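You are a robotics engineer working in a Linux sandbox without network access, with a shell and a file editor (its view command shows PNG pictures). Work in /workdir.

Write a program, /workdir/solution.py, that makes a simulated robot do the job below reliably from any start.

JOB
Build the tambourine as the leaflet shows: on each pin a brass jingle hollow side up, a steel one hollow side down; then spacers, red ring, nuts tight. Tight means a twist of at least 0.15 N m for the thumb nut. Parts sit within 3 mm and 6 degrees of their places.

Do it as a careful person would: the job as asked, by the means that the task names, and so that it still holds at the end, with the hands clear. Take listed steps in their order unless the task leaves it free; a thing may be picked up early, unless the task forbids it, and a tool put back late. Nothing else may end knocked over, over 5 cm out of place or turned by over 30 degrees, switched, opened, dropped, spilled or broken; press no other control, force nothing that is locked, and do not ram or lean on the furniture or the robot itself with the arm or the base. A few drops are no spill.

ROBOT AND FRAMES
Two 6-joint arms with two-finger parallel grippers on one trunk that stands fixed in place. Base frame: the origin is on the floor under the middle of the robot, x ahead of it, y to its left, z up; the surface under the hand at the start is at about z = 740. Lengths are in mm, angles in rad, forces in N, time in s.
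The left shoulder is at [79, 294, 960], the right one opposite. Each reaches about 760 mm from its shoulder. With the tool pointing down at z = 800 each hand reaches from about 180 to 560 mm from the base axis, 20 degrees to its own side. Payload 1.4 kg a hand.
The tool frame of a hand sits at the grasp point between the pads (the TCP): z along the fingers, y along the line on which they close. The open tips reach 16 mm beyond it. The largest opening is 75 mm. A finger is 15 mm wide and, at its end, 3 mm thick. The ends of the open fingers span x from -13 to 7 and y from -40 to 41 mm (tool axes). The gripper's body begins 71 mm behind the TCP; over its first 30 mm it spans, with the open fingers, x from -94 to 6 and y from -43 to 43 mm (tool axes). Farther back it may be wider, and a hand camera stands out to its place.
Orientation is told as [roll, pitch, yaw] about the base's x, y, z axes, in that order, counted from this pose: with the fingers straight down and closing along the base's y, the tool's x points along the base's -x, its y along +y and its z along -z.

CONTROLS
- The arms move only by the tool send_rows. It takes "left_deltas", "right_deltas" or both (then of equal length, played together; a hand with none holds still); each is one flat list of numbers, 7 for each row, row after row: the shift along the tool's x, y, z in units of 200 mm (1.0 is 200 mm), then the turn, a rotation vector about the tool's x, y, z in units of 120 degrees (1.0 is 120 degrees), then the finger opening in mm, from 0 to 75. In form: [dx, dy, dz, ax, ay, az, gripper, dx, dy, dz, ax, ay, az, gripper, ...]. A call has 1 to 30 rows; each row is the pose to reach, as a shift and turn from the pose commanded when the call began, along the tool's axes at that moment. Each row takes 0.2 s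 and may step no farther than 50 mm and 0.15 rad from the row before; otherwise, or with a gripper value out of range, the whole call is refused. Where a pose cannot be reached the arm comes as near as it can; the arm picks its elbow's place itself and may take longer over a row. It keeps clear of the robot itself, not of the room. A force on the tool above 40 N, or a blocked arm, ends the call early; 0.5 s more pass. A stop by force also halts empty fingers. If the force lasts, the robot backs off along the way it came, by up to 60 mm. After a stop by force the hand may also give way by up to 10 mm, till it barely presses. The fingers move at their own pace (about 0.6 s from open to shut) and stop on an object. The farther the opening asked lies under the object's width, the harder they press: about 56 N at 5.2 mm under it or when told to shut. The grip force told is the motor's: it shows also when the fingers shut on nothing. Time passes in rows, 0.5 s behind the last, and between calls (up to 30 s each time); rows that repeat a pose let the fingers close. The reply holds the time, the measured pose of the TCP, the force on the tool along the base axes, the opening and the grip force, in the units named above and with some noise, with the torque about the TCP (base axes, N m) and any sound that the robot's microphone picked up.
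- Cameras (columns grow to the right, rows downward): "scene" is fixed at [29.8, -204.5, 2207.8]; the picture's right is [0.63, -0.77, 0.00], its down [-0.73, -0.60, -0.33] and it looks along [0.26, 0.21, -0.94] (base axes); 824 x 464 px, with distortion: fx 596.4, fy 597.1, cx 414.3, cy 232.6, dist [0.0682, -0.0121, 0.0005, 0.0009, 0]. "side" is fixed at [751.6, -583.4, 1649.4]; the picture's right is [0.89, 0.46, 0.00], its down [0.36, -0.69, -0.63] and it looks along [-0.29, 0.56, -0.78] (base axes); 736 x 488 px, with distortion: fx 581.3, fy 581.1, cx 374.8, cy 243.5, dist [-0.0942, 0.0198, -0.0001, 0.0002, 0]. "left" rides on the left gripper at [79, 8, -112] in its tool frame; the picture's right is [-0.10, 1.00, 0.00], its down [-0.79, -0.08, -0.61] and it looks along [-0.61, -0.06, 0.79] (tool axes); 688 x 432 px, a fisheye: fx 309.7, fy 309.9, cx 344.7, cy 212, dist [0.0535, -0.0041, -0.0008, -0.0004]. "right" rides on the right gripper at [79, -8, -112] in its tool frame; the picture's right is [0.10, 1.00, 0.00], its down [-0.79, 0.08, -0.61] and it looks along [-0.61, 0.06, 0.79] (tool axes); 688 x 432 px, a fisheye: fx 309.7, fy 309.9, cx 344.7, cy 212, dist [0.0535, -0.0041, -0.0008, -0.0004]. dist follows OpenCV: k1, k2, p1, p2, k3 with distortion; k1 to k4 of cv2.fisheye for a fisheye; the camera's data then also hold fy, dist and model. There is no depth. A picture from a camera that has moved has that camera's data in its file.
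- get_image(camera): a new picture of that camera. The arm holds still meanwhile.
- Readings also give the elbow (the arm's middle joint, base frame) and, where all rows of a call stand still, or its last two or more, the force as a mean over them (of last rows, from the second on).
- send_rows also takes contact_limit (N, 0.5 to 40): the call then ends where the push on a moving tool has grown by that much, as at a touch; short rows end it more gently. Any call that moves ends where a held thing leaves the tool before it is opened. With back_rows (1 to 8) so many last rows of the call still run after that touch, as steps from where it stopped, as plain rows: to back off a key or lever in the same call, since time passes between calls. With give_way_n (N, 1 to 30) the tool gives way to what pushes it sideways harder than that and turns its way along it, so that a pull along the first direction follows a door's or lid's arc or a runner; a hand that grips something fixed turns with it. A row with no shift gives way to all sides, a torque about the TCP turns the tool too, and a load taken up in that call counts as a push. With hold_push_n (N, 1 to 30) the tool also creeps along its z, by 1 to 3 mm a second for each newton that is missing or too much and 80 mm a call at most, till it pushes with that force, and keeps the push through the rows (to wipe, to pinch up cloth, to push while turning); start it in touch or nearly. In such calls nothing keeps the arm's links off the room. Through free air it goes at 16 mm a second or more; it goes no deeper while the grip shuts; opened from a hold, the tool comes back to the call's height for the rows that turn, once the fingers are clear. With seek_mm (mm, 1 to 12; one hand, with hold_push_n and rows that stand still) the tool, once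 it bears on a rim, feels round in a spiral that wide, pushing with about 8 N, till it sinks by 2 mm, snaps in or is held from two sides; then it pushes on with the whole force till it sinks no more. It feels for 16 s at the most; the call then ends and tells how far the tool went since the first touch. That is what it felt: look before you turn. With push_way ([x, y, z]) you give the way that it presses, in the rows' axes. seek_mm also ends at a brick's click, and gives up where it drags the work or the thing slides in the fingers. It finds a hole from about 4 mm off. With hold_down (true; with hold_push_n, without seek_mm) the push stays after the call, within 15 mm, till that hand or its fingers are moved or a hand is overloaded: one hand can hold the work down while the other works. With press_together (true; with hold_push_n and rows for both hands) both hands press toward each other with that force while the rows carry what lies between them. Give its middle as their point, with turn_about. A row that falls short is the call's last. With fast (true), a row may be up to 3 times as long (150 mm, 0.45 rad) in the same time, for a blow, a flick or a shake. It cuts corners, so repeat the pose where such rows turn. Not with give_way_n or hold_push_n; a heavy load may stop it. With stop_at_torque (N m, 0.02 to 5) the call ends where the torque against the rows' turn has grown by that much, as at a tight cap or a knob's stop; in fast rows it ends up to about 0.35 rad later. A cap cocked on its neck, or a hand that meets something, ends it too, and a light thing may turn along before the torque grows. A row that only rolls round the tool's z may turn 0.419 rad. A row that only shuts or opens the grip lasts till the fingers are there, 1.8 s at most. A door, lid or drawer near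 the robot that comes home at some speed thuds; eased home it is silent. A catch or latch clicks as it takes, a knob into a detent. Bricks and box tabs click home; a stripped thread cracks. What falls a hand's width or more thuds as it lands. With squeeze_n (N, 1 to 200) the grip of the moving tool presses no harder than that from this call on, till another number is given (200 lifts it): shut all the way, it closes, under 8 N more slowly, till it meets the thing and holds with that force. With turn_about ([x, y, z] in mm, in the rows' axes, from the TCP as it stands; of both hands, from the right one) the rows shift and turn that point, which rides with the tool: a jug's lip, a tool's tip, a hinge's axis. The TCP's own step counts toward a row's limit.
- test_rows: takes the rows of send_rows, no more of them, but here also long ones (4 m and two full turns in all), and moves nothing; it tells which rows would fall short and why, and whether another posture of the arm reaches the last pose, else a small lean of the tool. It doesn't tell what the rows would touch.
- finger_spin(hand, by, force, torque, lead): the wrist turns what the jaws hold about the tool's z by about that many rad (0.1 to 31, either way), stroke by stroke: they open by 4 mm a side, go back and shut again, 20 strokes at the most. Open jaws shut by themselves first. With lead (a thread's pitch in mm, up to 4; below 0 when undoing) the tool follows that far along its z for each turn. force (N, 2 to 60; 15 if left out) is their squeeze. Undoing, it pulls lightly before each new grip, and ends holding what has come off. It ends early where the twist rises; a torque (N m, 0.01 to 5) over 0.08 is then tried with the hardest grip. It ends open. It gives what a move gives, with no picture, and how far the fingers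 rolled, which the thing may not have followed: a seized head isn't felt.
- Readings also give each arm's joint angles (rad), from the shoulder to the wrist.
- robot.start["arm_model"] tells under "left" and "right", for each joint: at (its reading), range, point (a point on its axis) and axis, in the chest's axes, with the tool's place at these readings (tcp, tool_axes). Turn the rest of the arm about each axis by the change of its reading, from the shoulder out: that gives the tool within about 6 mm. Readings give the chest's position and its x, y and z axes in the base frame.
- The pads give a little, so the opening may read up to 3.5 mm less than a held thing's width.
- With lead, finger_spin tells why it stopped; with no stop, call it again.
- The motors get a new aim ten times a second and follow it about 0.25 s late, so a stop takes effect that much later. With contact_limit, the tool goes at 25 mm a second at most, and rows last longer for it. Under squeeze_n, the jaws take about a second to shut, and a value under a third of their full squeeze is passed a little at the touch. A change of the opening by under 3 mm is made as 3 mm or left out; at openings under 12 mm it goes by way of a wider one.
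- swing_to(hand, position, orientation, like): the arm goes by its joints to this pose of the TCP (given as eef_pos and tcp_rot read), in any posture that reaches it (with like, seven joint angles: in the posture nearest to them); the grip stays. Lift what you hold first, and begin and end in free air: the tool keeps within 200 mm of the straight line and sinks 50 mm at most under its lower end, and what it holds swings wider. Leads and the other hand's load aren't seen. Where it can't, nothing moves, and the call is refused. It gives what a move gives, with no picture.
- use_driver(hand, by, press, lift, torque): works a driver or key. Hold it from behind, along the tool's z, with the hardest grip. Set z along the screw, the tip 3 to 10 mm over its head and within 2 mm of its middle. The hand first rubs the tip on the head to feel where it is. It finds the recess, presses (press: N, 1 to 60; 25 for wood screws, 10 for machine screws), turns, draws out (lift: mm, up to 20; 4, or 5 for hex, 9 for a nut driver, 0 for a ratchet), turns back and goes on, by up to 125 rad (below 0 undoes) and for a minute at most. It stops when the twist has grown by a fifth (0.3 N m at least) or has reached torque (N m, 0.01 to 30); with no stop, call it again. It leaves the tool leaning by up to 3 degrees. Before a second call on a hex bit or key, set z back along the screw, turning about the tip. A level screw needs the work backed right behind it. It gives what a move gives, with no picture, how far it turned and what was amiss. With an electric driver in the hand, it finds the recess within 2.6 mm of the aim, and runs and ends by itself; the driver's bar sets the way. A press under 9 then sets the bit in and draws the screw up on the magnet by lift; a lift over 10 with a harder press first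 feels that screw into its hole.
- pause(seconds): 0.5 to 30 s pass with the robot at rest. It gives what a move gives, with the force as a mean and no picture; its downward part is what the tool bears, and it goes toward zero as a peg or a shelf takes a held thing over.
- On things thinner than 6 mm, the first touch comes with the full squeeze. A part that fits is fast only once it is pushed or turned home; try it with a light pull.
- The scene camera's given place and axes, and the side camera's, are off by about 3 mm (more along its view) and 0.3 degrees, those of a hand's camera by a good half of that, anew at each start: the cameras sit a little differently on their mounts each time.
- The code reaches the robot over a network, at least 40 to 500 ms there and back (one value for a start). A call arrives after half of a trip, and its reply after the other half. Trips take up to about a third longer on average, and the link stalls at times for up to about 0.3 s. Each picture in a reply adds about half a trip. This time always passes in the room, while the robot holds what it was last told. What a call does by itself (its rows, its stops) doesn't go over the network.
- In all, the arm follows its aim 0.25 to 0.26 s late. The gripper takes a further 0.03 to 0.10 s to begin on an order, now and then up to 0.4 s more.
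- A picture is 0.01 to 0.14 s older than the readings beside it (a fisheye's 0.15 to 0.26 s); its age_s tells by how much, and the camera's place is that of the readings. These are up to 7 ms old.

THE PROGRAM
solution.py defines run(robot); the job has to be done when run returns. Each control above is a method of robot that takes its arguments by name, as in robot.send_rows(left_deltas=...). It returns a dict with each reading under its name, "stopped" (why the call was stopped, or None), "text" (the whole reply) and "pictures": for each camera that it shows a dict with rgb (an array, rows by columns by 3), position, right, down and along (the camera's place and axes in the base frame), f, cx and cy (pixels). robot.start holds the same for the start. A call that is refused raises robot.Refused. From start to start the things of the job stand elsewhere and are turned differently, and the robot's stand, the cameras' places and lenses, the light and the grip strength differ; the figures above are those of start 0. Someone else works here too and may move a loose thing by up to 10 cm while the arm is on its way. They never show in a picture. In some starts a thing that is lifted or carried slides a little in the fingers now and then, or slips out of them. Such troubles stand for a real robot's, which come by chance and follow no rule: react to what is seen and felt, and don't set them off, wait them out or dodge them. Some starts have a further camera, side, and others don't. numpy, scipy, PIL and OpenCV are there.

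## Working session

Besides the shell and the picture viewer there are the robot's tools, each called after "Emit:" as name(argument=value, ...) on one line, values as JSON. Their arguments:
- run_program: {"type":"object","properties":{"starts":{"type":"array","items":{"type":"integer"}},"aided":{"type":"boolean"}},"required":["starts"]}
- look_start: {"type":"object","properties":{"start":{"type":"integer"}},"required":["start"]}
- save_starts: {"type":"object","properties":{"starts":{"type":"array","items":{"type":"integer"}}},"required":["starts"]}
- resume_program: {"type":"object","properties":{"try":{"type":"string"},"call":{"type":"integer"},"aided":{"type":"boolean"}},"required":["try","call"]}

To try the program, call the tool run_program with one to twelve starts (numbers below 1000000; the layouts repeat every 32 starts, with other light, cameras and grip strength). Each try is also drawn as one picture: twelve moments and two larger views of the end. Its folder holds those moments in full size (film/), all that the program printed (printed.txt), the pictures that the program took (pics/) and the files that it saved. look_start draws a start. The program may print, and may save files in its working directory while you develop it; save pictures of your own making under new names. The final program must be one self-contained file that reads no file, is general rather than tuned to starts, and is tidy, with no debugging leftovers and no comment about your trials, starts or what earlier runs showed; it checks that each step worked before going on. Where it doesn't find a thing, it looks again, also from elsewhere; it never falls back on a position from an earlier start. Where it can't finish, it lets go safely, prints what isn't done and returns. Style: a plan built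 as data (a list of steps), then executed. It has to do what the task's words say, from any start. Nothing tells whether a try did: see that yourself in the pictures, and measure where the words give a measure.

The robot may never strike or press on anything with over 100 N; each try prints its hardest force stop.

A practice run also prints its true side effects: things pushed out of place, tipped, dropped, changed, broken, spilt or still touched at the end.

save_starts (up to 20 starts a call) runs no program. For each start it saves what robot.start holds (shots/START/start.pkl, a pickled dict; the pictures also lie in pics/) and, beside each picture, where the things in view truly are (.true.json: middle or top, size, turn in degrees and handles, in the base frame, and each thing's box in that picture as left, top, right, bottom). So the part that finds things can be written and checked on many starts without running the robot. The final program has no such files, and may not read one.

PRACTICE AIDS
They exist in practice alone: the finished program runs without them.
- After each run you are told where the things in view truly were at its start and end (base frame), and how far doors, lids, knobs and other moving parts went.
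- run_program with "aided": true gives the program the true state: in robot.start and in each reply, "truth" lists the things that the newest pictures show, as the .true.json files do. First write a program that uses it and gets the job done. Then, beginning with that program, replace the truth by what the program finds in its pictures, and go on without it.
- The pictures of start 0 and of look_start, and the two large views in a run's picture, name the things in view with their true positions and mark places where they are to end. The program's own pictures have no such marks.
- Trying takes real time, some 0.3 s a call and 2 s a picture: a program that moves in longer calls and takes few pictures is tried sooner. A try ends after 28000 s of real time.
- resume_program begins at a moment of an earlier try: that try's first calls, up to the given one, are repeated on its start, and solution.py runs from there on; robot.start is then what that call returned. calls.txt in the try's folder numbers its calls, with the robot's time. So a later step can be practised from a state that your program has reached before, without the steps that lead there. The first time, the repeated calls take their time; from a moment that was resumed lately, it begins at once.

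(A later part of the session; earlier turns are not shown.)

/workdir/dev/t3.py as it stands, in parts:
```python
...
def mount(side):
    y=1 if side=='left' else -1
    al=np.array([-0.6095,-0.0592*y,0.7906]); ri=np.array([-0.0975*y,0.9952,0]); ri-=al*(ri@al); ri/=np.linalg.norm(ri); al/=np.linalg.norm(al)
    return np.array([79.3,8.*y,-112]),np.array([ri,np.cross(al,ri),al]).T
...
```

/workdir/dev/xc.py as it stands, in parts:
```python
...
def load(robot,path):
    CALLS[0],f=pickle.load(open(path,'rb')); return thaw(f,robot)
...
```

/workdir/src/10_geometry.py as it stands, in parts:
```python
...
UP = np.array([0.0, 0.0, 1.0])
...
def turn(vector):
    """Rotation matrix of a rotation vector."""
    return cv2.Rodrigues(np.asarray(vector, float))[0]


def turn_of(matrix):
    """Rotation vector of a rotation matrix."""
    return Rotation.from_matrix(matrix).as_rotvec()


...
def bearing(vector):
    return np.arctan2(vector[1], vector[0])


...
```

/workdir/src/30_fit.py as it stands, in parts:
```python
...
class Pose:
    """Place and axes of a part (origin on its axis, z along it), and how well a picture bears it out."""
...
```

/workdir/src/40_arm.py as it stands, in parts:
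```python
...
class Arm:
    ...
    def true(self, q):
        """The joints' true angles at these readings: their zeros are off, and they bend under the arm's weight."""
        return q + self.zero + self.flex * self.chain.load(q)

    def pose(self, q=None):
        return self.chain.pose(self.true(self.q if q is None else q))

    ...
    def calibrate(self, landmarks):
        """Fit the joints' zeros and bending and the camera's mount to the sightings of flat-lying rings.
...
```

```bash
cd /workdir && sed -n '/SAVED brass/,$p' runs/018_start28/log.txt | grep -vE "nudge|approach" | cut -c1-130 | head -40; echo; grep -E "home|TROUBLE" runs/018_start4/log.txt;  sed -n '/SAVED brass/,$p' runs/018_start4/log.txt | grep -vE "nudge|approach" | cut -c1-130 | head -60
```

```text
377 SAVED brass call 177
377 STEP slip_on ('steel jingle', 1) 0 call 177
384   fetch right steel jingle [ 592. -143.] lean 0.42 0.85 68 [ 3.2  1.3 -2. ] [ 0.5 -0.1 -4.1]
388   around 0.88 69 [ 1.5  0.2 -1.7] [-2.2 -0.2  1.8]
393   around 0.91 71 [ 0.5 -0.6  0. ] [1.3 1.3 1.4]
395   closed 42.8 [ 3.7 -1.  16.5]
405     held 1.0 35 [ 2.2 -0.3 15.3] [ 1.3 -1.8]
405     ring 0.84 57 5 [ 2.1 -0.5  0.1] [-0.2  0.1  0.1]
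405     TRUTH steel jingle [-2.3  1.  -2. ] 56
405    hover [ 46.3  10.  -49. ] [ 2.6  5.5 23.1]
413    dip 8 [-0.1 -0.2 -0.4] [-3.3 -2.6  2.7]
413     held 1.0 35 [ 1.5 -0.1 15.1] [-1.5  1.2]
413     ring 0.77 54 3 [ 0.4 -0.2 -0.1] [-0.2  0.  -0.1]
413     TRUTH steel jingle [-1.3  2.2 -2.8] 56
413    contact [1.  0.2 0.3]
420    dip 8 [ 0.  -1.1 -0.4] [-3.6 -2.5  3.4]
420     held 1.0 35 [ 1.5 -0.1 15.1] [-2.4  2. ]
420     ring 0.74 52 3 [-0.6  0.2 -0.2] [-0.1 -0.   0. ]
420     TRUTH steel jingle [-0.7  2.3 -2.2] 55
420    contact [-0.9 -1.4 -0.1]
425    dip 8 [-1.8  0.8 -3.8] [-1.6 -1.2  1. ]
427    dip 12 [ -1.5   1.4 -10.4] [-2.3 -1.7  0.7]
427     held 0.63 22 [ 1.4 -0.1 15.1] [-1.4  4.7]
427     ring 0.67 46 3 [-0.2 -0.1  0.1] [-0.1  0.1 -0. ]
427     TRUTH steel jingle [-0.9  2.2 -1.9] 55
427    contact [ -1.3   1.2 -10.8]
433   seated steel jingle 1 0.69 55 [-0.9 -1.1 -1.3] [-1.8 -0.4] ([400.0, 80.0, 760.0], 0, [757.0, 763.0])
433 STEP slip_on ('steel jingle', 2) 0 call 208
442   fetch right steel jingle [567. -70.] lean 0.36 0.9 72 [ 3.   1.4 -2.1] [ 0.8 -0.5 -4.2]
446   around 0.92 73 [ 0.7 -0.2 -1.7] [-0.   0.4  0.6]
447 ADRIFT right stopped in row 1 (right hand): the held thing left the tool; the commanded pose is now the measured one "ht_elbow
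447 TROUBLE the right hand stopped: stopped in row 1 (right hand): the held thing left the tool; the commanded pose is now the mea
447 STEP slip_on ('steel jingle', 2) 1 call 214
453   fetch right steel jingle [568. -70.] lean 0.36 0.92 74 [ 3.2  1.2 -2.3] [ 1.3 -1.7 -4.4]
456   around 0.88 69 [ 0.2  1.2 -0.8] [-1.9 -1.7 -0.9]
459   closed 42.8 [-1.6  0.8 15.3]
462 ADRIFT right stopped in row 1 (right hand): the held thing left the tool; the commanded pose is now the measured one "ht_elbow
462 TROUBLE the right hand stopped: stopped in row 1 (right hand): the held thing left the tool; the commanded pose is now the mea

41 STEP bring_ring_home () 0 call 16
45 home [344.  20. 740.] 51.0
222 SAVED home call 83
603 TROUBLE the fingers missed the steel jingle
688 TROUBLE the steel jingle does not go onto post 2
537 SAVED brass call 240
537 STEP slip_on ('steel jingle', 1) 0 call 240
547   fetch right steel jingle [ 493. -361.] lean 0.0 1.0 85 [ 1.   0.9 -1.6] [  1.2 -25.9  -3.7]
550   fetch right steel jingle [ 492. -361.] lean 0.0 1.0 95 [ 1.8 -0.3 -0.1] [  1.  -26.9  -3.8]
554   around 1.0 90 [ 0.1 -0.7 -1.6] [0.3 0.5 0.4]
557   closed 45.2 [-0.7 -0.5 13.8]
569     held 0.94 44 [-1.1 -0.  14.1] [-1.9 -2.8]
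569     ring 0.92 68 6 [ 2.4 -1.6 -0.1] [-0.2  0.  -0.1]
569    hover [ 48.9  24.  -14.9] [ 1.2  8.7 22.4]
574    dip 8 [-0.3  1.8 -8.5] [-1.8 -1.7  0.7]
574     held 0.49 23 [-0.8 -0.2 14. ] [-0.5  2.2]
574     ring 0.76 57 6 [ 0.1 -0.8 -0.4] [-0.1  0.1 -0.1]
574    contact [-0.   0.9 -8. ]
581   seated steel jingle 1 0.65 65 [0.5 0.4 2.2] [ 0.3 -0.6] ([362.0, 92.0, 760.0], 0, [757.0, 763.0])
581 STEP slip_on ('steel jingle', 2) 0 call 261
591   fetch right steel jingle [ 499. -283.] lean 0.0 1.0 93 [ 1.8  0.1 -1.5] [  5.1 -26.8  -3.6]
595   around 0.97 87 [ 0.2 -1.5 -1.4] [-0.6  0.7  1.2]
600   closed 2.2 [-1.6 -0.7 14.2]
603 TROUBLE the fingers missed the steel jingle
603 STEP slip_on ('steel jingle', 2) 1 call 269
606   fetch right steel jingle [ 499. -283.] lean 0.0 0.95 89 [ 1.6  0.1 -1.4] [  5.  -27.5  -3.5]
611   around 0.96 86 [ 0.5 -0.6 -1.3] [-0.6 -0.3  0.5]
614   closed 43.8 [-1.7  0.3 13.3]
622     held 0.77 33 [-2.3  0.  13.5] [ 2.9 -0.3]
622     ring 0.81 71 5 [-2.5  2.4 -1.1] [-0.   0.  -0.3]
622    hover [ 49.3 -12.6  22.6] [ 6.4  4.5 22.6]
627    dip 8 [ 0.3 -1.5 -8.4] [-1.2 -2.4 -0.3]
627     held 0.67 24 [-5.6  1.9 11. ] [ 5.7 15. ]
627     ring 0.67 44 4 [ 0.4  0.2 -0.6] [-0.  -0.1  0.3]
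627    contact [ 4.8 -0.5 -6.7]
633    dip 8 [-0.4  0.9  1.3] [-0.1 -1.   3.8]
633     held 0.67 24 [-5.7  2.  11. ] [ 5.8 16.5]
633     ring 0.71 47 4 [ 0.   1.  -0.8] [ 0.1 -0.   0. ]
633    contact [0.3 0.3 1.3]
645    dip 8 [-2.   0.6  0.7] [-0.7 -1.9  5.1]
645     held 0.64 23 [-5.9  2.2 10.9] [ 5.7 17.4]
645     ring 0.68 42 4 [-0.5 -0.5 -1.1] [ 0.  -0.1 -0. ]
645    contact [-2.2  1.5  2.1]
651    dip 8 [ 1.9 -0.2 -0.9] [1.5 1.4 5.8]
651     held 0.65 24 [-6.   2.4 10.9] [ 4.9 16.3]
651     ring 0.71 47 4 [-0.3  0.4 -1.2] [ 0.1 -0.1 -0. ]
651    contact [ 1.5 -0.2  0.4]
660    dip 8 [-3.6  0.8  1.3] [ 0.9 -1.5  4.6]
660     held 0.64 23 [-6.   2.3 10.9] [ 5.3 18.2]
660     ring 0.72 44 4 [ 0.1  0.  -1.1] [ 0.1 -0.1  0.1]
660    contact [-3.8  0.7  1.5]
666    dip 8 [ 2.8 -0.1 -1.3] [-1.8 -2.4  3.1]
667    dip 12 [ 3.2 -0.2 -1.7] [-1.4 -2.5  5. ]
667     held 0.68 25 [-6.2  2.4 10.9] [ 3.8 16.4]
667     ring 0.68 45 4 [ 0.1 -0.3 -0.8] [ 0.1 -0.1 -0. ]
667    contact [ 2.5  0.1 -1. ]
673    dip 8 [-0.5  1.3  0.6] [-1.1 -2.   2.9]
673     held 0.68 25 [-6.3  2.5 10.9] [ 3.8 17. ]
673     ring 0.71 45 4 [-0.3  0.2 -1.1] [ 0.  -0.1  0. ]
673    contact [0.3 1.3 0.4]
686    dip 8 [ 0.5 -1.  -0.1] [-1.1 -2.2  3.8]
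686     held 0.68 25 [-6.3  2.6 10.9] [ 3.3 16.7]
686     ring 0.68 45 4 [-0.3  0.8 -1. ] [ 0.1 -0.1  0.2]
686    contact [ 1.3 -1.1 -0.2]
688 TROUBLE the steel jingle does not go onto post 2
```

```bash
cd /workdir && grep -E "sight|studied|STEP learn|STEP bring|closed|home" runs/018_start4/log.txt | head -30 | cut -c1-120; python - <<'E'
import pickle
R=pickle.load(open('/workdir/runs/018_start4/records.pkl','rb')); print([(k,r['call']) for k,r in enumerate(R) if 'steel' in r['kind']])
E
```

```text
0 STEP learn_ring () 0 call 0
19   sight pin ring 0.86 164 2.6 [506.9  52.6 723.6] [5.6 6.5] -5.5
25   sight pin ring 0.83 175 3.3 [530.1  31.4 744.7] [0.  4.3] -3.8
33   sight pin ring 0.96 168 2.1 [565.5  31.  740.6] [-0.9  0.6] -1.4
41   sight pin ring 0.85 167 2.8 [562.5  28.7 739.6] [-0.  -0.1] -1.2
41 studied left pin ring [551.3  26.5 740. ] -1.7942714667028303 [ -12.1  -37.4   27.5 -151.6   -4.3   64.8] [2.  1.1 0.
41 STEP bring_ring_home () 0 call 16
45 home [344.  20. 740.] 51.0
61   closed 14.8 [-1.3  1.2 17. ]
85   closed 14.1 [-1.9 -1.2 14.6]
108   closed 21.3
122 STEP learn_arm ('left',) 0 call 52
129   sight pin ring 0.95 163 1.3 [331.7  30.  743.9] [0.2 0.4] 45.8
135   sight pin ring 0.89 189 2.0 [336.8  24.7 740. ] [-0.2 -0.4] 5.7
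146   sight pin ring 0.83 122 2.5 [337.3  25.4 741.7] [-0.1  0.1] 5.8
154   sight pin ring 0.88 181 2.6 [332.4  28.4 740.4] [-0.3 -0.2] 5.9
160   sight pin ring 0.89 180 2.7 [331.1  31.2 741.3] [ 0.1 -0.3] 6.2
166   sight pin ring 0.83 180 2.8 [334.   26.9 740.9] [-0.2  0.2] 5.8
172   sight pin ring 0.95 189 2.7 [333.8  30.1 742.5] [-0.1  0.4] 5.8
172 studied left pin ring [333.4  28.8 740. ] 4.071480842689408 [ -16.5  -15.9   -1.2 -134.4   -6.6   49.7] [ 3.1  3.7  
172 STEP learn_arm ('right',) 0 call 67
185   sight pin ring 0.93 151 1.2 [301.   24.6 744.6] [-0.8 -0.4] 4.1
191   sight pin ring 0.92 134 2.1 [329.7  29.5 741.2] [ 0.7 -0.3] -0.3
198   sight pin ring 0.96 196 3.1 [340.8  27.7 743.4] [ 0.4 -0. ] -0.9
205   sight pin ring 0.92 185 2.7 [325.8  20.2 740.7] [0.6 0.4] 0.8
211   sight pin ring 0.93 204 2.4 [327.3  20.1 741.4] [0.  0.3] 2.0
217   sight pin ring 0.93 176 2.2 [326.5  19.3 740.7] [-0.1 -0.1] 1.8
222   sight pin ring 0.86 179 2.1 [325.4  18.1 739.2] [-0.1 -0.1] 1.4
222 studied right pin ring [325.7  17.6 740. ] 1.8243586236214389 [-63.9  26.  -37.3  -1.4  -4.1 -17.6] [0.4 0.7 1.  0.5
222 SAVED home call 83
[(19, 253), (20, 256), (21, 277), (22, 280), (23, 284), (24, 291), (25, 295), (26, 300), (27, 305), (28, 309), (29, 316)]
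```

```bash
cd /workdir && cat > dev/st.py <<'E'
exec(open('/workdir/dev/lib.py').read())
import os; os.chdir('/tmp'); exec(open('/workdir/dev/xc.py').read()); os.chdir('/workdir')
def say(*a): print(*a)
np.set_printoptions(precision=1,suppress=True,linewidth=200)
E
python - <<'E'
exec(open('/workdir/dev/st.py').read())
J=load(None,'runs/018_start4/state_home.pkl'); a=J.left; S=list(a.sightings)
print({k:(v[0].t,v[1]) for k,v in J.landmarks.items()})
print(a.residual)
for sub,lm in ((S[4:],{1:(Pose([301,30,740],J.landmarks[1][0].R),4)}),(S[4:],{1:(Pose([301,30,740],J.landmarks[1][0].R),40)}),(S[:4],J.landmarks),(S[:2],J.landmarks),(S[2:4],J.landmarks)):
    a.sightings=sub; r=a.calibrate(lm); print({k:v.t for k,v in r.items()},a.zero*1000,a.flex*1000); print(np.sqrt((a.residual**2).mean(1)))
a.sightings=S[4:]; a.calibrate({1:(Pose([301,30,740],J.landmarks[1][0].R),4)})
for n,v,p in S:
    tp,tR=a.pose(v.q); cp,cR=tp+tR@a.mount[0],tR@a.mount[1]; into=cR@v.R.T; print(n,cp+into@(p.t-v.p),np.degrees(bearing((into@p.R)[:,0])).round(1),(into@p.R)[:2,2]*57.3)
E
```

```text
{0: (array([506.9,  52.6, 740. ]), 6.0), 1: (array([333. ,  26.6, 740. ]), 4.0), 2: (array([333.4,  28.8, 740. ]), 1.5)}
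[[ -3.3  -2.9  -0.4 -38.1  14.3  14. ]
 [ -6.   -6.3  -0.6 -41.9  17.7  10.3]
 [  0.1  -6.5   0.4 -46.8  18.9  -0.6]
 [ -5.6  -5.7  -0.1 -39.2  13.3   5.3]
 [  1.3  -2.3  -3.3  -1.4  -1.   -7.9]
 [  1.   -2.4  -3.6   0.7   1.2  -3. ]
 [  2.7  -3.1  -4.7  -3.6  -0.   -5.8]
 [ -2.3   1.1  -5.1  -0.6  -2.9  -0.4]
 [ -1.9  -0.   -4.6   0.5  -1.8  -3.4]
 [  2.7  -0.9  -4.8  -1.2  -1.3  -4.8]
 [  1.2  -2.9  -4.4  -0.9   0.1  -6.2]]
{1: array([327.1,  18.2, 740. ])} [  20.2  -14.4   -1.5 -144.6   -1.    66.1] [ 0.   1.2  2.3 11.8  8.9  0. ]
[1.  1.4 0.6 0.7 0.6 0.9 0.8]
{1: array([333.3,  21.9, 740. ])} [   2.3   -7.2  -10.  -141.9   -0.9   66.2] [ 0.   1.   2.3 12.3  8.5  0. ]
[0.9 1.4 0.6 0.6 0.6 1.  0.7]
{0: array([551.3,  26.5, 740. ])} [ -12.1  -37.4   27.5 -151.6   -4.3   64.8] [0.  1.4 2.1 9.8 9.6 0. ]
[1.1 2.  3.4 1.7]
{0: array([561.2,  38.1, 740. ])} [ -39.4  -24.1   11.4 -147.7  -13.8   44.8] [ 0.   1.1  2.  11.8 10.5  0. ]
[0.5 0.7]
{0: array([551. ,  27.3, 740. ])} [  -6.6  -47.9   31.8 -134.1   -4.2   77.7] [ 0.   1.4  2.1 10.3  9.9  0. ]
[5.5 4.5]
0 [546.4  10.1 736.8] -3.6 [ 0.3 -0.2]
0 [549.8   9.  736.2] -3.5 [-0.1 -0.3]
0 [549.8   6.3 738.1] -3.6 [ 0.2 -0.1]
0 [546.3   9.6 736.5] -3.6 [ 0.1 -0.2]
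1 [327.6  17.9 740.6] 44.1 [ 0.5 -0.4]
1 [327.1  17.6 738.7] 44.0 [0. 0.]
1 [328.   17.8 740.4] 44.0 [ 0.1 -0. ]
1 [326.7  19.  739.6] 44.2 [-0.1  0.1]
1 [327.3  18.4 740. ] 44.2 [-0.2 -0. ]
1 [326.7  19.1 740.7] 44.2 [0.1 0.1]
1 [327.   17.5 740. ] 44.0 [0.2 0. ]
```

```bash
cd /workdir && cat > dev/c1.py <<'E'
exec(open('/workdir/dev/st.py').read())
def cal(a,S,places,extra=False,zs=0.1):
    slack = np.diag([0.0015, 0.0015, 0.004, 0.8, 0.8, 0.4]) ** 2
    W=[np.linalg.cholesky(np.linalg.inv(np.linalg.inv(p.weight+1e-4*np.eye(6))+slack)).T for _,_,p in S]
    L=[a.chain.load(v.q) for _,v,_ in S]; names=list(places)
    sp=np.r_[[zs]*6,0.35*a.FLEX,[1.2]*3,[.003]*3,np.ravel([[places[n][1]]*2+[.1] for n in names])]
    def un(x):
        v=x*sp; fl=a.FLEX+v[6:12]; m=a.told_mount[0]+v[12:15],turn(v[15:18])@a.told_mount[1]
        pl={n:Pose(places[n][0].t+[*k[:2],0],turn(k[2]*UP)@places[n][0].R) for n,k in zip(names,v[18:].reshape(-1,3))}
        return v[:6]-.5*fl*np.mean(L,0),fl,m,pl
    def f(x):
        z,fl,m,pl=un(x); o=[x]
        for (n,v,p),w,l in zip(S,W,L):
            tp,R=a.chain.pose(v.q+z+fl*l); into=v.R@(R@m[1]).T; t=v.p+into@(pl[n].t-tp-R@m[0])
            o.append(w@np.r_[turn_of(into@pl[n].R@p.R.T),t-p.t])
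        return np.concatenate(o)
    s=least_squares(f,np.zeros(len(sp))); a.zero,a.flex,a.mount,pl=un(s.x); r=s.fun[len(sp):].reshape(-1,6)
    off=np.array([a.pose(v.q)[0]-a.chain.pose(v.q)[0] for _,v,_ in S])
    print(a.side,'zero+flex',(a.true(S[-1][1].q)-S[-1][1].q)*1000,'flex',a.flex*1000,'mount',s.x[12:18],'rms',np.sqrt((r**2).mean(0)),'tcp off',off.mean(0),off.std(0),{n:pl[n].t[:2]-places[n][0].t[:2] for n in pl})
for run,t0,t1 in (('018_start4',(522,24),(301,30)),('018_start28',(450,118),(341,15)),('017_start29',(565,192),(361,181)),('016_start1',(561,-21),(339,29))):
    J=load(None,f'runs/{run}/state_home.pkl'); LM=J.landmarks; print(run)
    S=J.left.sightings; ks=sorted(LM)
    cal(J.left,S,{ks[0]:(Pose([*t0,740],LM[ks[0]][0].R),.7),ks[1]:(Pose([*t1,740],LM[ks[1]][0].R),.7)})
    cal(J.right,J.right.sightings,{ks[2]:(Pose([*t1,740],LM[ks[2]][0].R),.7)})
E
python dev/c1.py
```

```text
018_start4
left zero+flex [  28.1  -98.2  149.4 -194.6   -4.8   69.3] flex [ 0.   4.3  1.4 -0.2 10.8  0. ] mount [-3.8 -1.2  2.2 -0.3  1.3  0.3] rms [2.2 2.4 0.3 3.5 2.9 3.8] tcp off [ -3.3 -14.9   0.3] [4.2 4.1 6.4] {0: array([ 5.2, -7.3]), 1: array([4.5, 2.9])}
right zero+flex [  1.3   8.7  -1.4 -15.1  -4.4 -18. ] flex [ 0.   0.9  2.2 13.3 10.7  0. ] mount [-1.7  0.7  1.1 -0.4  0.8 -0.2] rms [0.7 0.7 1.  0.7 0.5 0.4] tcp off [ 0.9  2.2 -2.7] [0.5 0.7 1.1] {2: array([0.1, 0.1])}
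018_start28
left zero+flex [ -1.2 -13.2  25.2 -32.9  -0.3  16.1] flex [ 0.   1.2  1.8 11.   6.9  0. ] mount [ 2.4  1.  -1.1  0.4  1.6 -0.3] rms [1.7 1.  0.9 1.  0.5 2.7] tcp off [-0.3 -0.  -0.7] [1.1 0.7 1. ] {0: array([-0.7, -0.1]), 1: array([ 1. , -0.5])}
right zero+flex [ 19.7 -10.   21.1 -43.3  32.8 -11.4] flex [ 0.   1.4  1.7 13.6  8.3  0. ] mount [ 0.5 -0.5 -0.4 -0.5  1.8  0.1] rms [0.9 0.8 0.8 0.4 0.7 0.5] tcp off [ 1.1  3.3 -0.2] [0.5 1.2 1.3] {2: array([0.3, 0.3])}
017_start29
left zero+flex [  1.2 -14.4  20.2 -25.5  15.7  43.9] flex [ 0.   0.6  1.4 11.2  7.   0. ] mount [-2.9  1.1  1.  -0.4  1.  -0.4] rms [1.3 1.5 2.9 0.4 0.7 1.6] tcp off [-0.3  0.8 -0.2] [1.2 0.5 0.6] {0: array([-0.5,  0.6]), 1: array([-0.2, -0.7])}
right zero+flex [-18.6  53.2 -65.   96.   34.9   7. ] flex [ 0.   0.3  2.3 14.7  6.8  0. ] mount [-0.8  2.1 -1.7 -2.   1.4 -0.6] rms [1.4 1.  0.9 1.1 1.3 1.9] tcp off [  7.2 -16.6 -11.3] [1.4 1.4 1.7] {2: array([-1.3, -2. ])}
016_start1
left zero+flex [ -4.2 -14.7  30.1 -43.3 -19.1  28.3] flex [0.  0.9 1.4 7.4 8.6 0. ] mount [-1.2  0.3  1.6 -0.7  1.  -0.1] rms [1.2 1.  0.6 1.6 0.8 2.3] tcp off [-0.5 -2.7 -1.7] [1.8 0.8 1.1] {0: array([ 1.4, -1.5]), 1: array([0.8, 0.3])}
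right zero+flex [  0.   -0.5  15.4 -25.2  -9.3  -0.1] flex [0.  1.6 1.9 9.  9.6 0. ] mount [ 1.   1.3 -0.  -1.5  1.7 -0.4] rms [1.4 0.7 1.2 0.5 0.3 1. ] tcp off [-0.7  1.6 -2.3] [0.6 0.6 1.5] {2: array([0.3, 0.3])}
```

```bash
cd /workdir && cat > dev/c2.py <<'E'
exec(open('/workdir/dev/st.py').read())
def links(ch,q):
    R=np.eye(3); out=[R]
    for i in range(6): R=R@turn(ch.axes[i]*(q[i]-ch.rest[i])); out.append(R)
    return out
def cal(a,S,places,link=None,zs=0.1,mode=''):
    slack = np.diag([0.0015, 0.0015, 0.004, 0.8, 0.8, 0.4]) ** 2
    W=[np.linalg.cholesky(np.linalg.inv(np.linalg.inv(p.weight+1e-4*np.eye(6))+slack)).T for _,_,p in S]
    L=[a.chain.load(v.q) for _,v,_ in S]; names=list(places)
    sp=np.r_[[zs]*6,0.35*a.FLEX,[1.2]*3,[.003]*3,np.ravel([[places[n][1]]*2+[.1] for n in names]),[30]*3]
    def un(x):
        v=x*sp; fl=a.FLEX+v[6:12]; m=a.told_mount[0]+v[12:15],turn(v[15:18])@a.told_mount[1]
        pl={n:Pose(places[n][0].t+[*k[:2],0],turn(k[2]*UP)@places[n][0].R) for n,k in zip(names,v[18:-3].reshape(-1,3))}
        return v[:6]-.5*fl*np.mean(L,0),fl,m,pl,v[-3:]
    def f(x):
        z,fl,m,pl,e=un(x); o=[x]
        for (n,v,p),w,l in zip(S,W,L):
            q=v.q+z+fl*l; tp,R=a.chain.pose(q)
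            if link is not None: tp=tp+links(a.chain,q)[link]@e
            into=v.R@(R@m[1]).T; t=v.p+into@(pl[n].t-tp-R@m[0])
            o.append(w@np.r_[turn_of(into@pl[n].R@p.R.T),t-p.t])
        return np.concatenate(o)
    s=least_squares(f,np.zeros(len(sp))); a.zero,a.flex,a.mount,pl,e=un(s.x); r=s.fun[len(sp):].reshape(-1,6)
    print(a.side,link,'cost',round(s.cost),'zero',(a.true(S[-1][1].q)-S[-1][1].q)*1000,'e',e,'mount',s.x[12:15],'rms',np.sqrt((r**2).mean(0)))
for run,t0,t1,side in (('018_start4',(522,24),(301,30),'l'),('017_start29',(565,192),(361,181),'r'),('018_start28',(450,118),(341,15),'l'),('016_start1',(561,-21),(339,29),'l')):
    J=load(None,f'runs/{run}/state_home.pkl'); LM=J.landmarks; print(run); ks=sorted(LM)
    for link in (None,0,1,2,3,4,5,6):
        if side=='l': cal(J.left,J.left.sightings,{ks[0]:(Pose([*t0,740],LM[ks[0]][0].R),.7),ks[1]:(Pose([*t1,740],LM[ks[1]][0].R),.7)},link)
        else: cal(J.right,J.right.sightings,{ks[2]:(Pose([*t1,740],LM[ks[2]][0].R),.7)},link)
E
python dev/c2.py
```

```text
018_start4
left None cost 414 zero [  28.1  -98.2  149.4 -194.6   -4.8   69.3] e [0. 0. 0.] mount [-3.8 -1.2  2.2] rms [2.2 2.4 0.3 3.5 2.9 3.8]
left 0 cost 55 zero [   2.7   -8.6    6.5 -147.8   -2.6   64.9] e [-32.1   8.4  -0.1] mount [-2.  -0.2  2.6] rms [0.7 1.1 0.3 1.1 1.  2. ]
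left 1 cost 71 zero [ -20.4  -12.9    0.1 -137.    -2.6   65.1] e [-40.7  -4.   -5.4] mount [-4.5  2.1  1.1] rms [0.8 0.9 0.3 0.7 1.9 1.8]
left 2 cost 299 zero [ -21.1   -2.9   40.  -181.3   -3.5   67. ] e [-34.   -8.1  -0.9] mount [-4.7  1.6 -2.6] rms [2.3 2.3 0.3 2.1 2.3 4. ]
left 3 cost 199 zero [-23.6 -63.8  -3.  -79.9  -2.9  68.5] e [-28.4 -14.6 -25.8] mount [-3.1  2.   5.2] rms [1.2 1.2 0.3 2.  2.5 3.6]
left 4 cost 327 zero [ -24.2  -93.9  138.8 -190.5   -3.3   68.1] e [-19.1 -20.6  -4. ] mount [-5.   1.8 -0.7] rms [2.1 2.1 0.3 2.5 2.6 4.3]
left 5 cost 379 zero [  14.2  -93.6  137.7 -189.5   -3.4   67.6] e [-7.8 -4.1 -3.1] mount [-4.9 -0.1  0. ] rms [2.  2.1 0.2 2.9 2.7 4.6]
left 6 cost 402 zero [  27.9 -102.6  150.6 -192.1   -5.    68.3] e [ 5.  -1.7 -4.1] mount [-0. -0.  0.] rms [2.2 2.5 0.3 3.4 2.9 3.8]
017_start29
right None cost 53 zero [-18.6  53.2 -65.   96.   34.9   7. ] e [0. 0. 0.] mount [-0.8  2.1 -1.7] rms [1.4 1.  0.9 1.1 1.3 1.9]
right 0 cost 22 zero [-7.  -3.1 15.1 74.  35.6  9. ] e [11.9  8.3 -3.4] mount [-1.   1.5  0.1] rms [1.  0.9 0.9 0.8 0.8 0.9]
right 1 cost 20 zero [-22.    1.7  12.   72.1  35.6   8.6] e [13.5 -1.6 -1.5] mount [-0.2  1.3  0.2] rms [1.  0.8 0.9 0.8 0.8 0.8]
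right 2 cost 44 zero [-67.2   9.2 -15.2  91.2  34.5   4.4] e [19.2 24.1  1. ] mount [-0.2  0.5 -0.6] rms [1.3 0.8 0.9 1.1 1.1 2. ]
right 3 cost 31 zero [-50.5  29.9  13.3  40.8  35.    6.7] e [12.9 16.2 10.8] mount [-0.8  0.8 -0.9] rms [1.  0.7 0.9 1.  0.7 1.8]
right 4 cost 42 zero [-67.   74.  -81.6  92.7  34.5   3.8] e [ 9.1 27.3  7.8] mount [-0.3  0.7 -0.3] rms [1.2 0.7 0.9 1.1 1.  2.1]
right 5 cost 47 zero [-21.1  59.8 -63.5  89.2  34.9   4.9] e [1.9 1.1 5.2] mount [-0.7  1.9 -0. ] rms [1.3 0.9 0.9 1.  0.8 2.1]
right 6 cost 44 zero [-20.   67.8 -71.9  89.4  33.8   0.4] e [1.6 3.4 7.1] mount [-0.  0. -0.] rms [1.4 0.7 0.9 0.8 0.9 2.1]
018_start28
left None cost 81 zero [ -1.2 -13.2  25.2 -32.9  -0.3  16.1] e [0. 0. 0.] mount [ 2.4  1.  -1.1] rms [1.7 1.  0.9 1.  0.5 2.7]
left 0 cost 79 zero [ 10.3  -6.8  17.5 -32.2  -0.5  16.3] e [1.3 5.2 0.7] mount [ 2.6  0.9 -1. ] rms [1.7 1.  0.9 0.9 0.4 2.7]
left 1 cost 79 zero [ 12.   -7.2  16.  -30.6  -0.7  16.6] e [-0.1  6.8  0.2] mount [ 2.3  0.2 -1. ] rms [1.7 0.9 0.9 1.  0.4 2.7]
left 2 cost 80 zero [ 11.9   1.5  10.4 -32.9  -0.4  16.6] e [-1.5  7.2  1.1] mount [ 2.3  0.3 -1.1] rms [1.7 1.  0.9 0.9 0.5 2.7]
left 3 cost 78 zero [ 12.4 -10.2   4.1 -15.5  -0.7  16.5] e [ 0.7  6.7 -4.3] mount [ 2.5  0.2 -0.8] rms [1.7 0.9 0.9 1.  0.4 2.7]
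left 4 cost 80 zero [ 12.6 -16.2  28.9 -33.7  -0.6  16.7] e [3.  5.8 0.2] mount [ 2.5  0.3 -0.6] rms [1.6 1.  1.  0.9 0.5 2.7]
left 5 cost 78 zero [  6.4 -12.2  26.3 -34.7  -0.9  16.1] e [1.6 3.4 1.9] mount [ 2.5  0.5 -0. ] rms [1.6 1.  1.  0.8 0.6 2.7]
left 6 cost 77 zero [ -1.   -9.6  23.3 -33.9  -0.2  16.8] e [-3.3  1.5  2.2] mount [ 0.  0. -0.] rms [1.7 1.  1.  0.8 0.6 2.8]
016_start1
left None cost 71 zero [ -4.2 -14.7  30.1 -43.3 -19.1  28.3] e [0. 0. 0.] mount [-1.2  0.3  1.6] rms [1.2 1.  0.6 1.6 0.8 2.3]
left 0 cost 53 zero [ -6.8   0.1  -0.3 -29.5 -18.9  28.7] e [-5.4  2.9 -2.1] mount [-1.2 -0.   1.1] rms [1.1 1.1 0.6 0.9 0.7 2.1]
left 1 cost 50 zero [-10.    1.6  -5.  -26.5 -19.   28.5] e [-5.8 -5.  -3.1] mount [-1.8  0.2  0.8] rms [1.1 1.1 0.6 0.9 0.6 2.1]
left 2 cost 56 zero [-10.3   2.    7.3 -37.6 -18.9  28.9] e [-2.1 -4.1 -3.6] mount [-1.7  0.3 -0.4] rms [1.3 0.9 0.6 1.  0.7 2.2]
left 3 cost 62 zero [-10.4  -8.4   0.1 -20.6 -19.1  27.7] e [-2.  -4.3 -4.9] mount [-1.2  0.6  2.2] rms [1.  1.1 0.6 1.4 0.6 2.1]
left 4 cost 67 zero [-10.7 -19.3  31.2 -40.2 -18.8  28.2] e [ 1.8 -3.4 -3.4] mount [-1.1  0.7  0.1] rms [1.3 1.  0.6 1.5 0.7 2.3]
left 5 cost 68 zero [ -3.5 -19.1  31.1 -40.2 -19.1  28.1] e [ 0.6  0.6 -3.4] mount [-0.9  0.3  0. ] rms [1.3 0.9 0.6 1.6 0.7 2.3]
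left 6 cost 68 zero [ -3.9 -17.6  29.7 -40.5 -18.9  28.8] e [ 1.4  0.5 -3.1] mount [-0.  0.  0.] rms [1.2 1.  0.6 1.6 0.7 2.3]
```

```bash
cd /workdir
python - <<'E'
s=open('/workdir/dev/c2.py').read()
s=s[:s.index("for run,t0,t1,side")].replace("[zs]*6","[.008,.008,.008,.08,.08,.08]").replace("""'e',e,'mount',s.x[12:15],'rms',np.sqrt((r**2).mean(0)))""","""'e',e,'tcp off at start',a.pose(a.chain.rest)[0]+e-a.chain.tcp,'start',a.chain.tcp,'work',np.mean([a.pose(v.q)[0]+e-a.chain.pose(v.q)[0] for _,v,_ in S],0),'flex',a.flex[1:5]*1000)""")
s+='''
for run,t0,t1 in (('018_start4',(522,24),(301,30)),('017_start29',(565,192),(361,181)),('018_start28',(450,118),(341,15)),('017_start28',(450,118),(342,14)),('016_start1',(561,-21),(339,29))):
    J=load(None,f'runs/{run}/state_home.pkl'); LM=J.landmarks; print(run); ks=sorted(LM)
    cal(J.left,J.left.sightings,{ks[0]:(Pose([*t0,740],LM[ks[0]][0].R),.7),ks[1]:(Pose([*t1,740],LM[ks[1]][0].R),.7)},0)
    cal(J.right,J.right.sightings,{ks[2]:(Pose([*t1,740],LM[ks[2]][0].R),.7)},0)
'''
open('/workdir/dev/c3.py','w').write(s)
E
python dev/c3.py
```

```text
018_start4
left 0 cost 57 zero [   2.5   -5.4    3.  -147.4   -2.6   64.6] e [-32.6   8.7   0.3] tcp off at start [ -5.1 -14.6  -1.4] start [322.1  86.3 959.5] work [ -9.5 -16.2   0.9] flex [0.3 1.5 5.4 6.3]
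right 0 cost 13 zero [ -0.1   4.8  -2.2 -10.6  -4.3 -18. ] e [-0.5  0.3 -2.4] tcp off at start [ 2.1 -1.2 -3.4] start [ 299.9 -547.2  958.8] work [ 0.6  2.  -3.4] flex [ 1.1  2.1 13.3 10.3]
017_start29
left 0 cost 97 zero [  6.9 -10.8  15.4 -23.9  15.4  43.3] e [0.5 2.7 0.2] tcp off at start [ 1.1  2.  -1.1] start [210.2 513.7 989.7] work [ 0.4  1.4 -0. ] flex [ 0.4  1.6 11.1  6.7]
right 0 cost 22 zero [-0.2  3.6  7.  75.5 35.5  8.6] e [14.6  5.4 -2.6] tcp off at start [-4.6  6.4  1.3] start [ 297.4 -400.7  953.2] work [  8.8 -14.8  -9.6] flex [1.2 2.1 8.4 6.7]
018_start28
left 0 cost 80 zero [  5.2  -1.8  10.  -29.7  -0.7  16.1] e [-0.9  4.3  0.7] tcp off at start [ 2.5  0.6 -1.9] start [353.2 173.5 957.6] work [-0.2  0.5 -0.7] flex [ 0.6  2.  10.4  6.1]
right 0 cost 12 zero [  0.2   1.4   5.3 -40.3  32.9 -11.3] e [-8.6  2.9  1. ] tcp off at start [-4.6 -6.1 -0.2] start [ 263.4 -461.1 1015. ] work [0.1 3.8 0.2] flex [ 0.8  1.9 14.1  8. ]
017_start28
left 0 cost 83 zero [  4.   -2.4  11.8 -29.2  -0.1  16.7] e [-0.3  3.8  1. ] tcp off at start [ 2.7  0.7 -1.7] start [353.2 173.5 957.6] work [ 0.2  0.7 -0.5] flex [0.7 1.8 9.  5.7]
right 0 cost 15 zero [  0.3   1.2   6.3 -41.5  33.   -8.1] e [-7.9  3.4  1.2] tcp off at start [-4.  -5.6 -0.2] start [ 263.4 -461.1 1015. ] work [0.6 4.3 0.3] flex [ 0.8  1.9 14.6  7.4]
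016_start1
left 0 cost 54 zero [ -5.    0.2   0.2 -30.  -18.9  28.8] e [-4.9  3.6 -2. ] tcp off at start [ 2.3  2.7 -3.4] start [296.6 399.5 956. ] work [-1.6 -2.  -2.3] flex [0.4 1.3 8.3 7.5]
right 0 cost 23 zero [ -0.    4.9   4.1 -20.5  -9.3  -0.2] e [-1.5 -1.8 -0.9] tcp off at start [ 2.   0.1 -2.4] start [ 345.3 -259.4  957.3] work [-1.   1.2 -2.7] flex [1.3 1.9 9.6 9. ]
```

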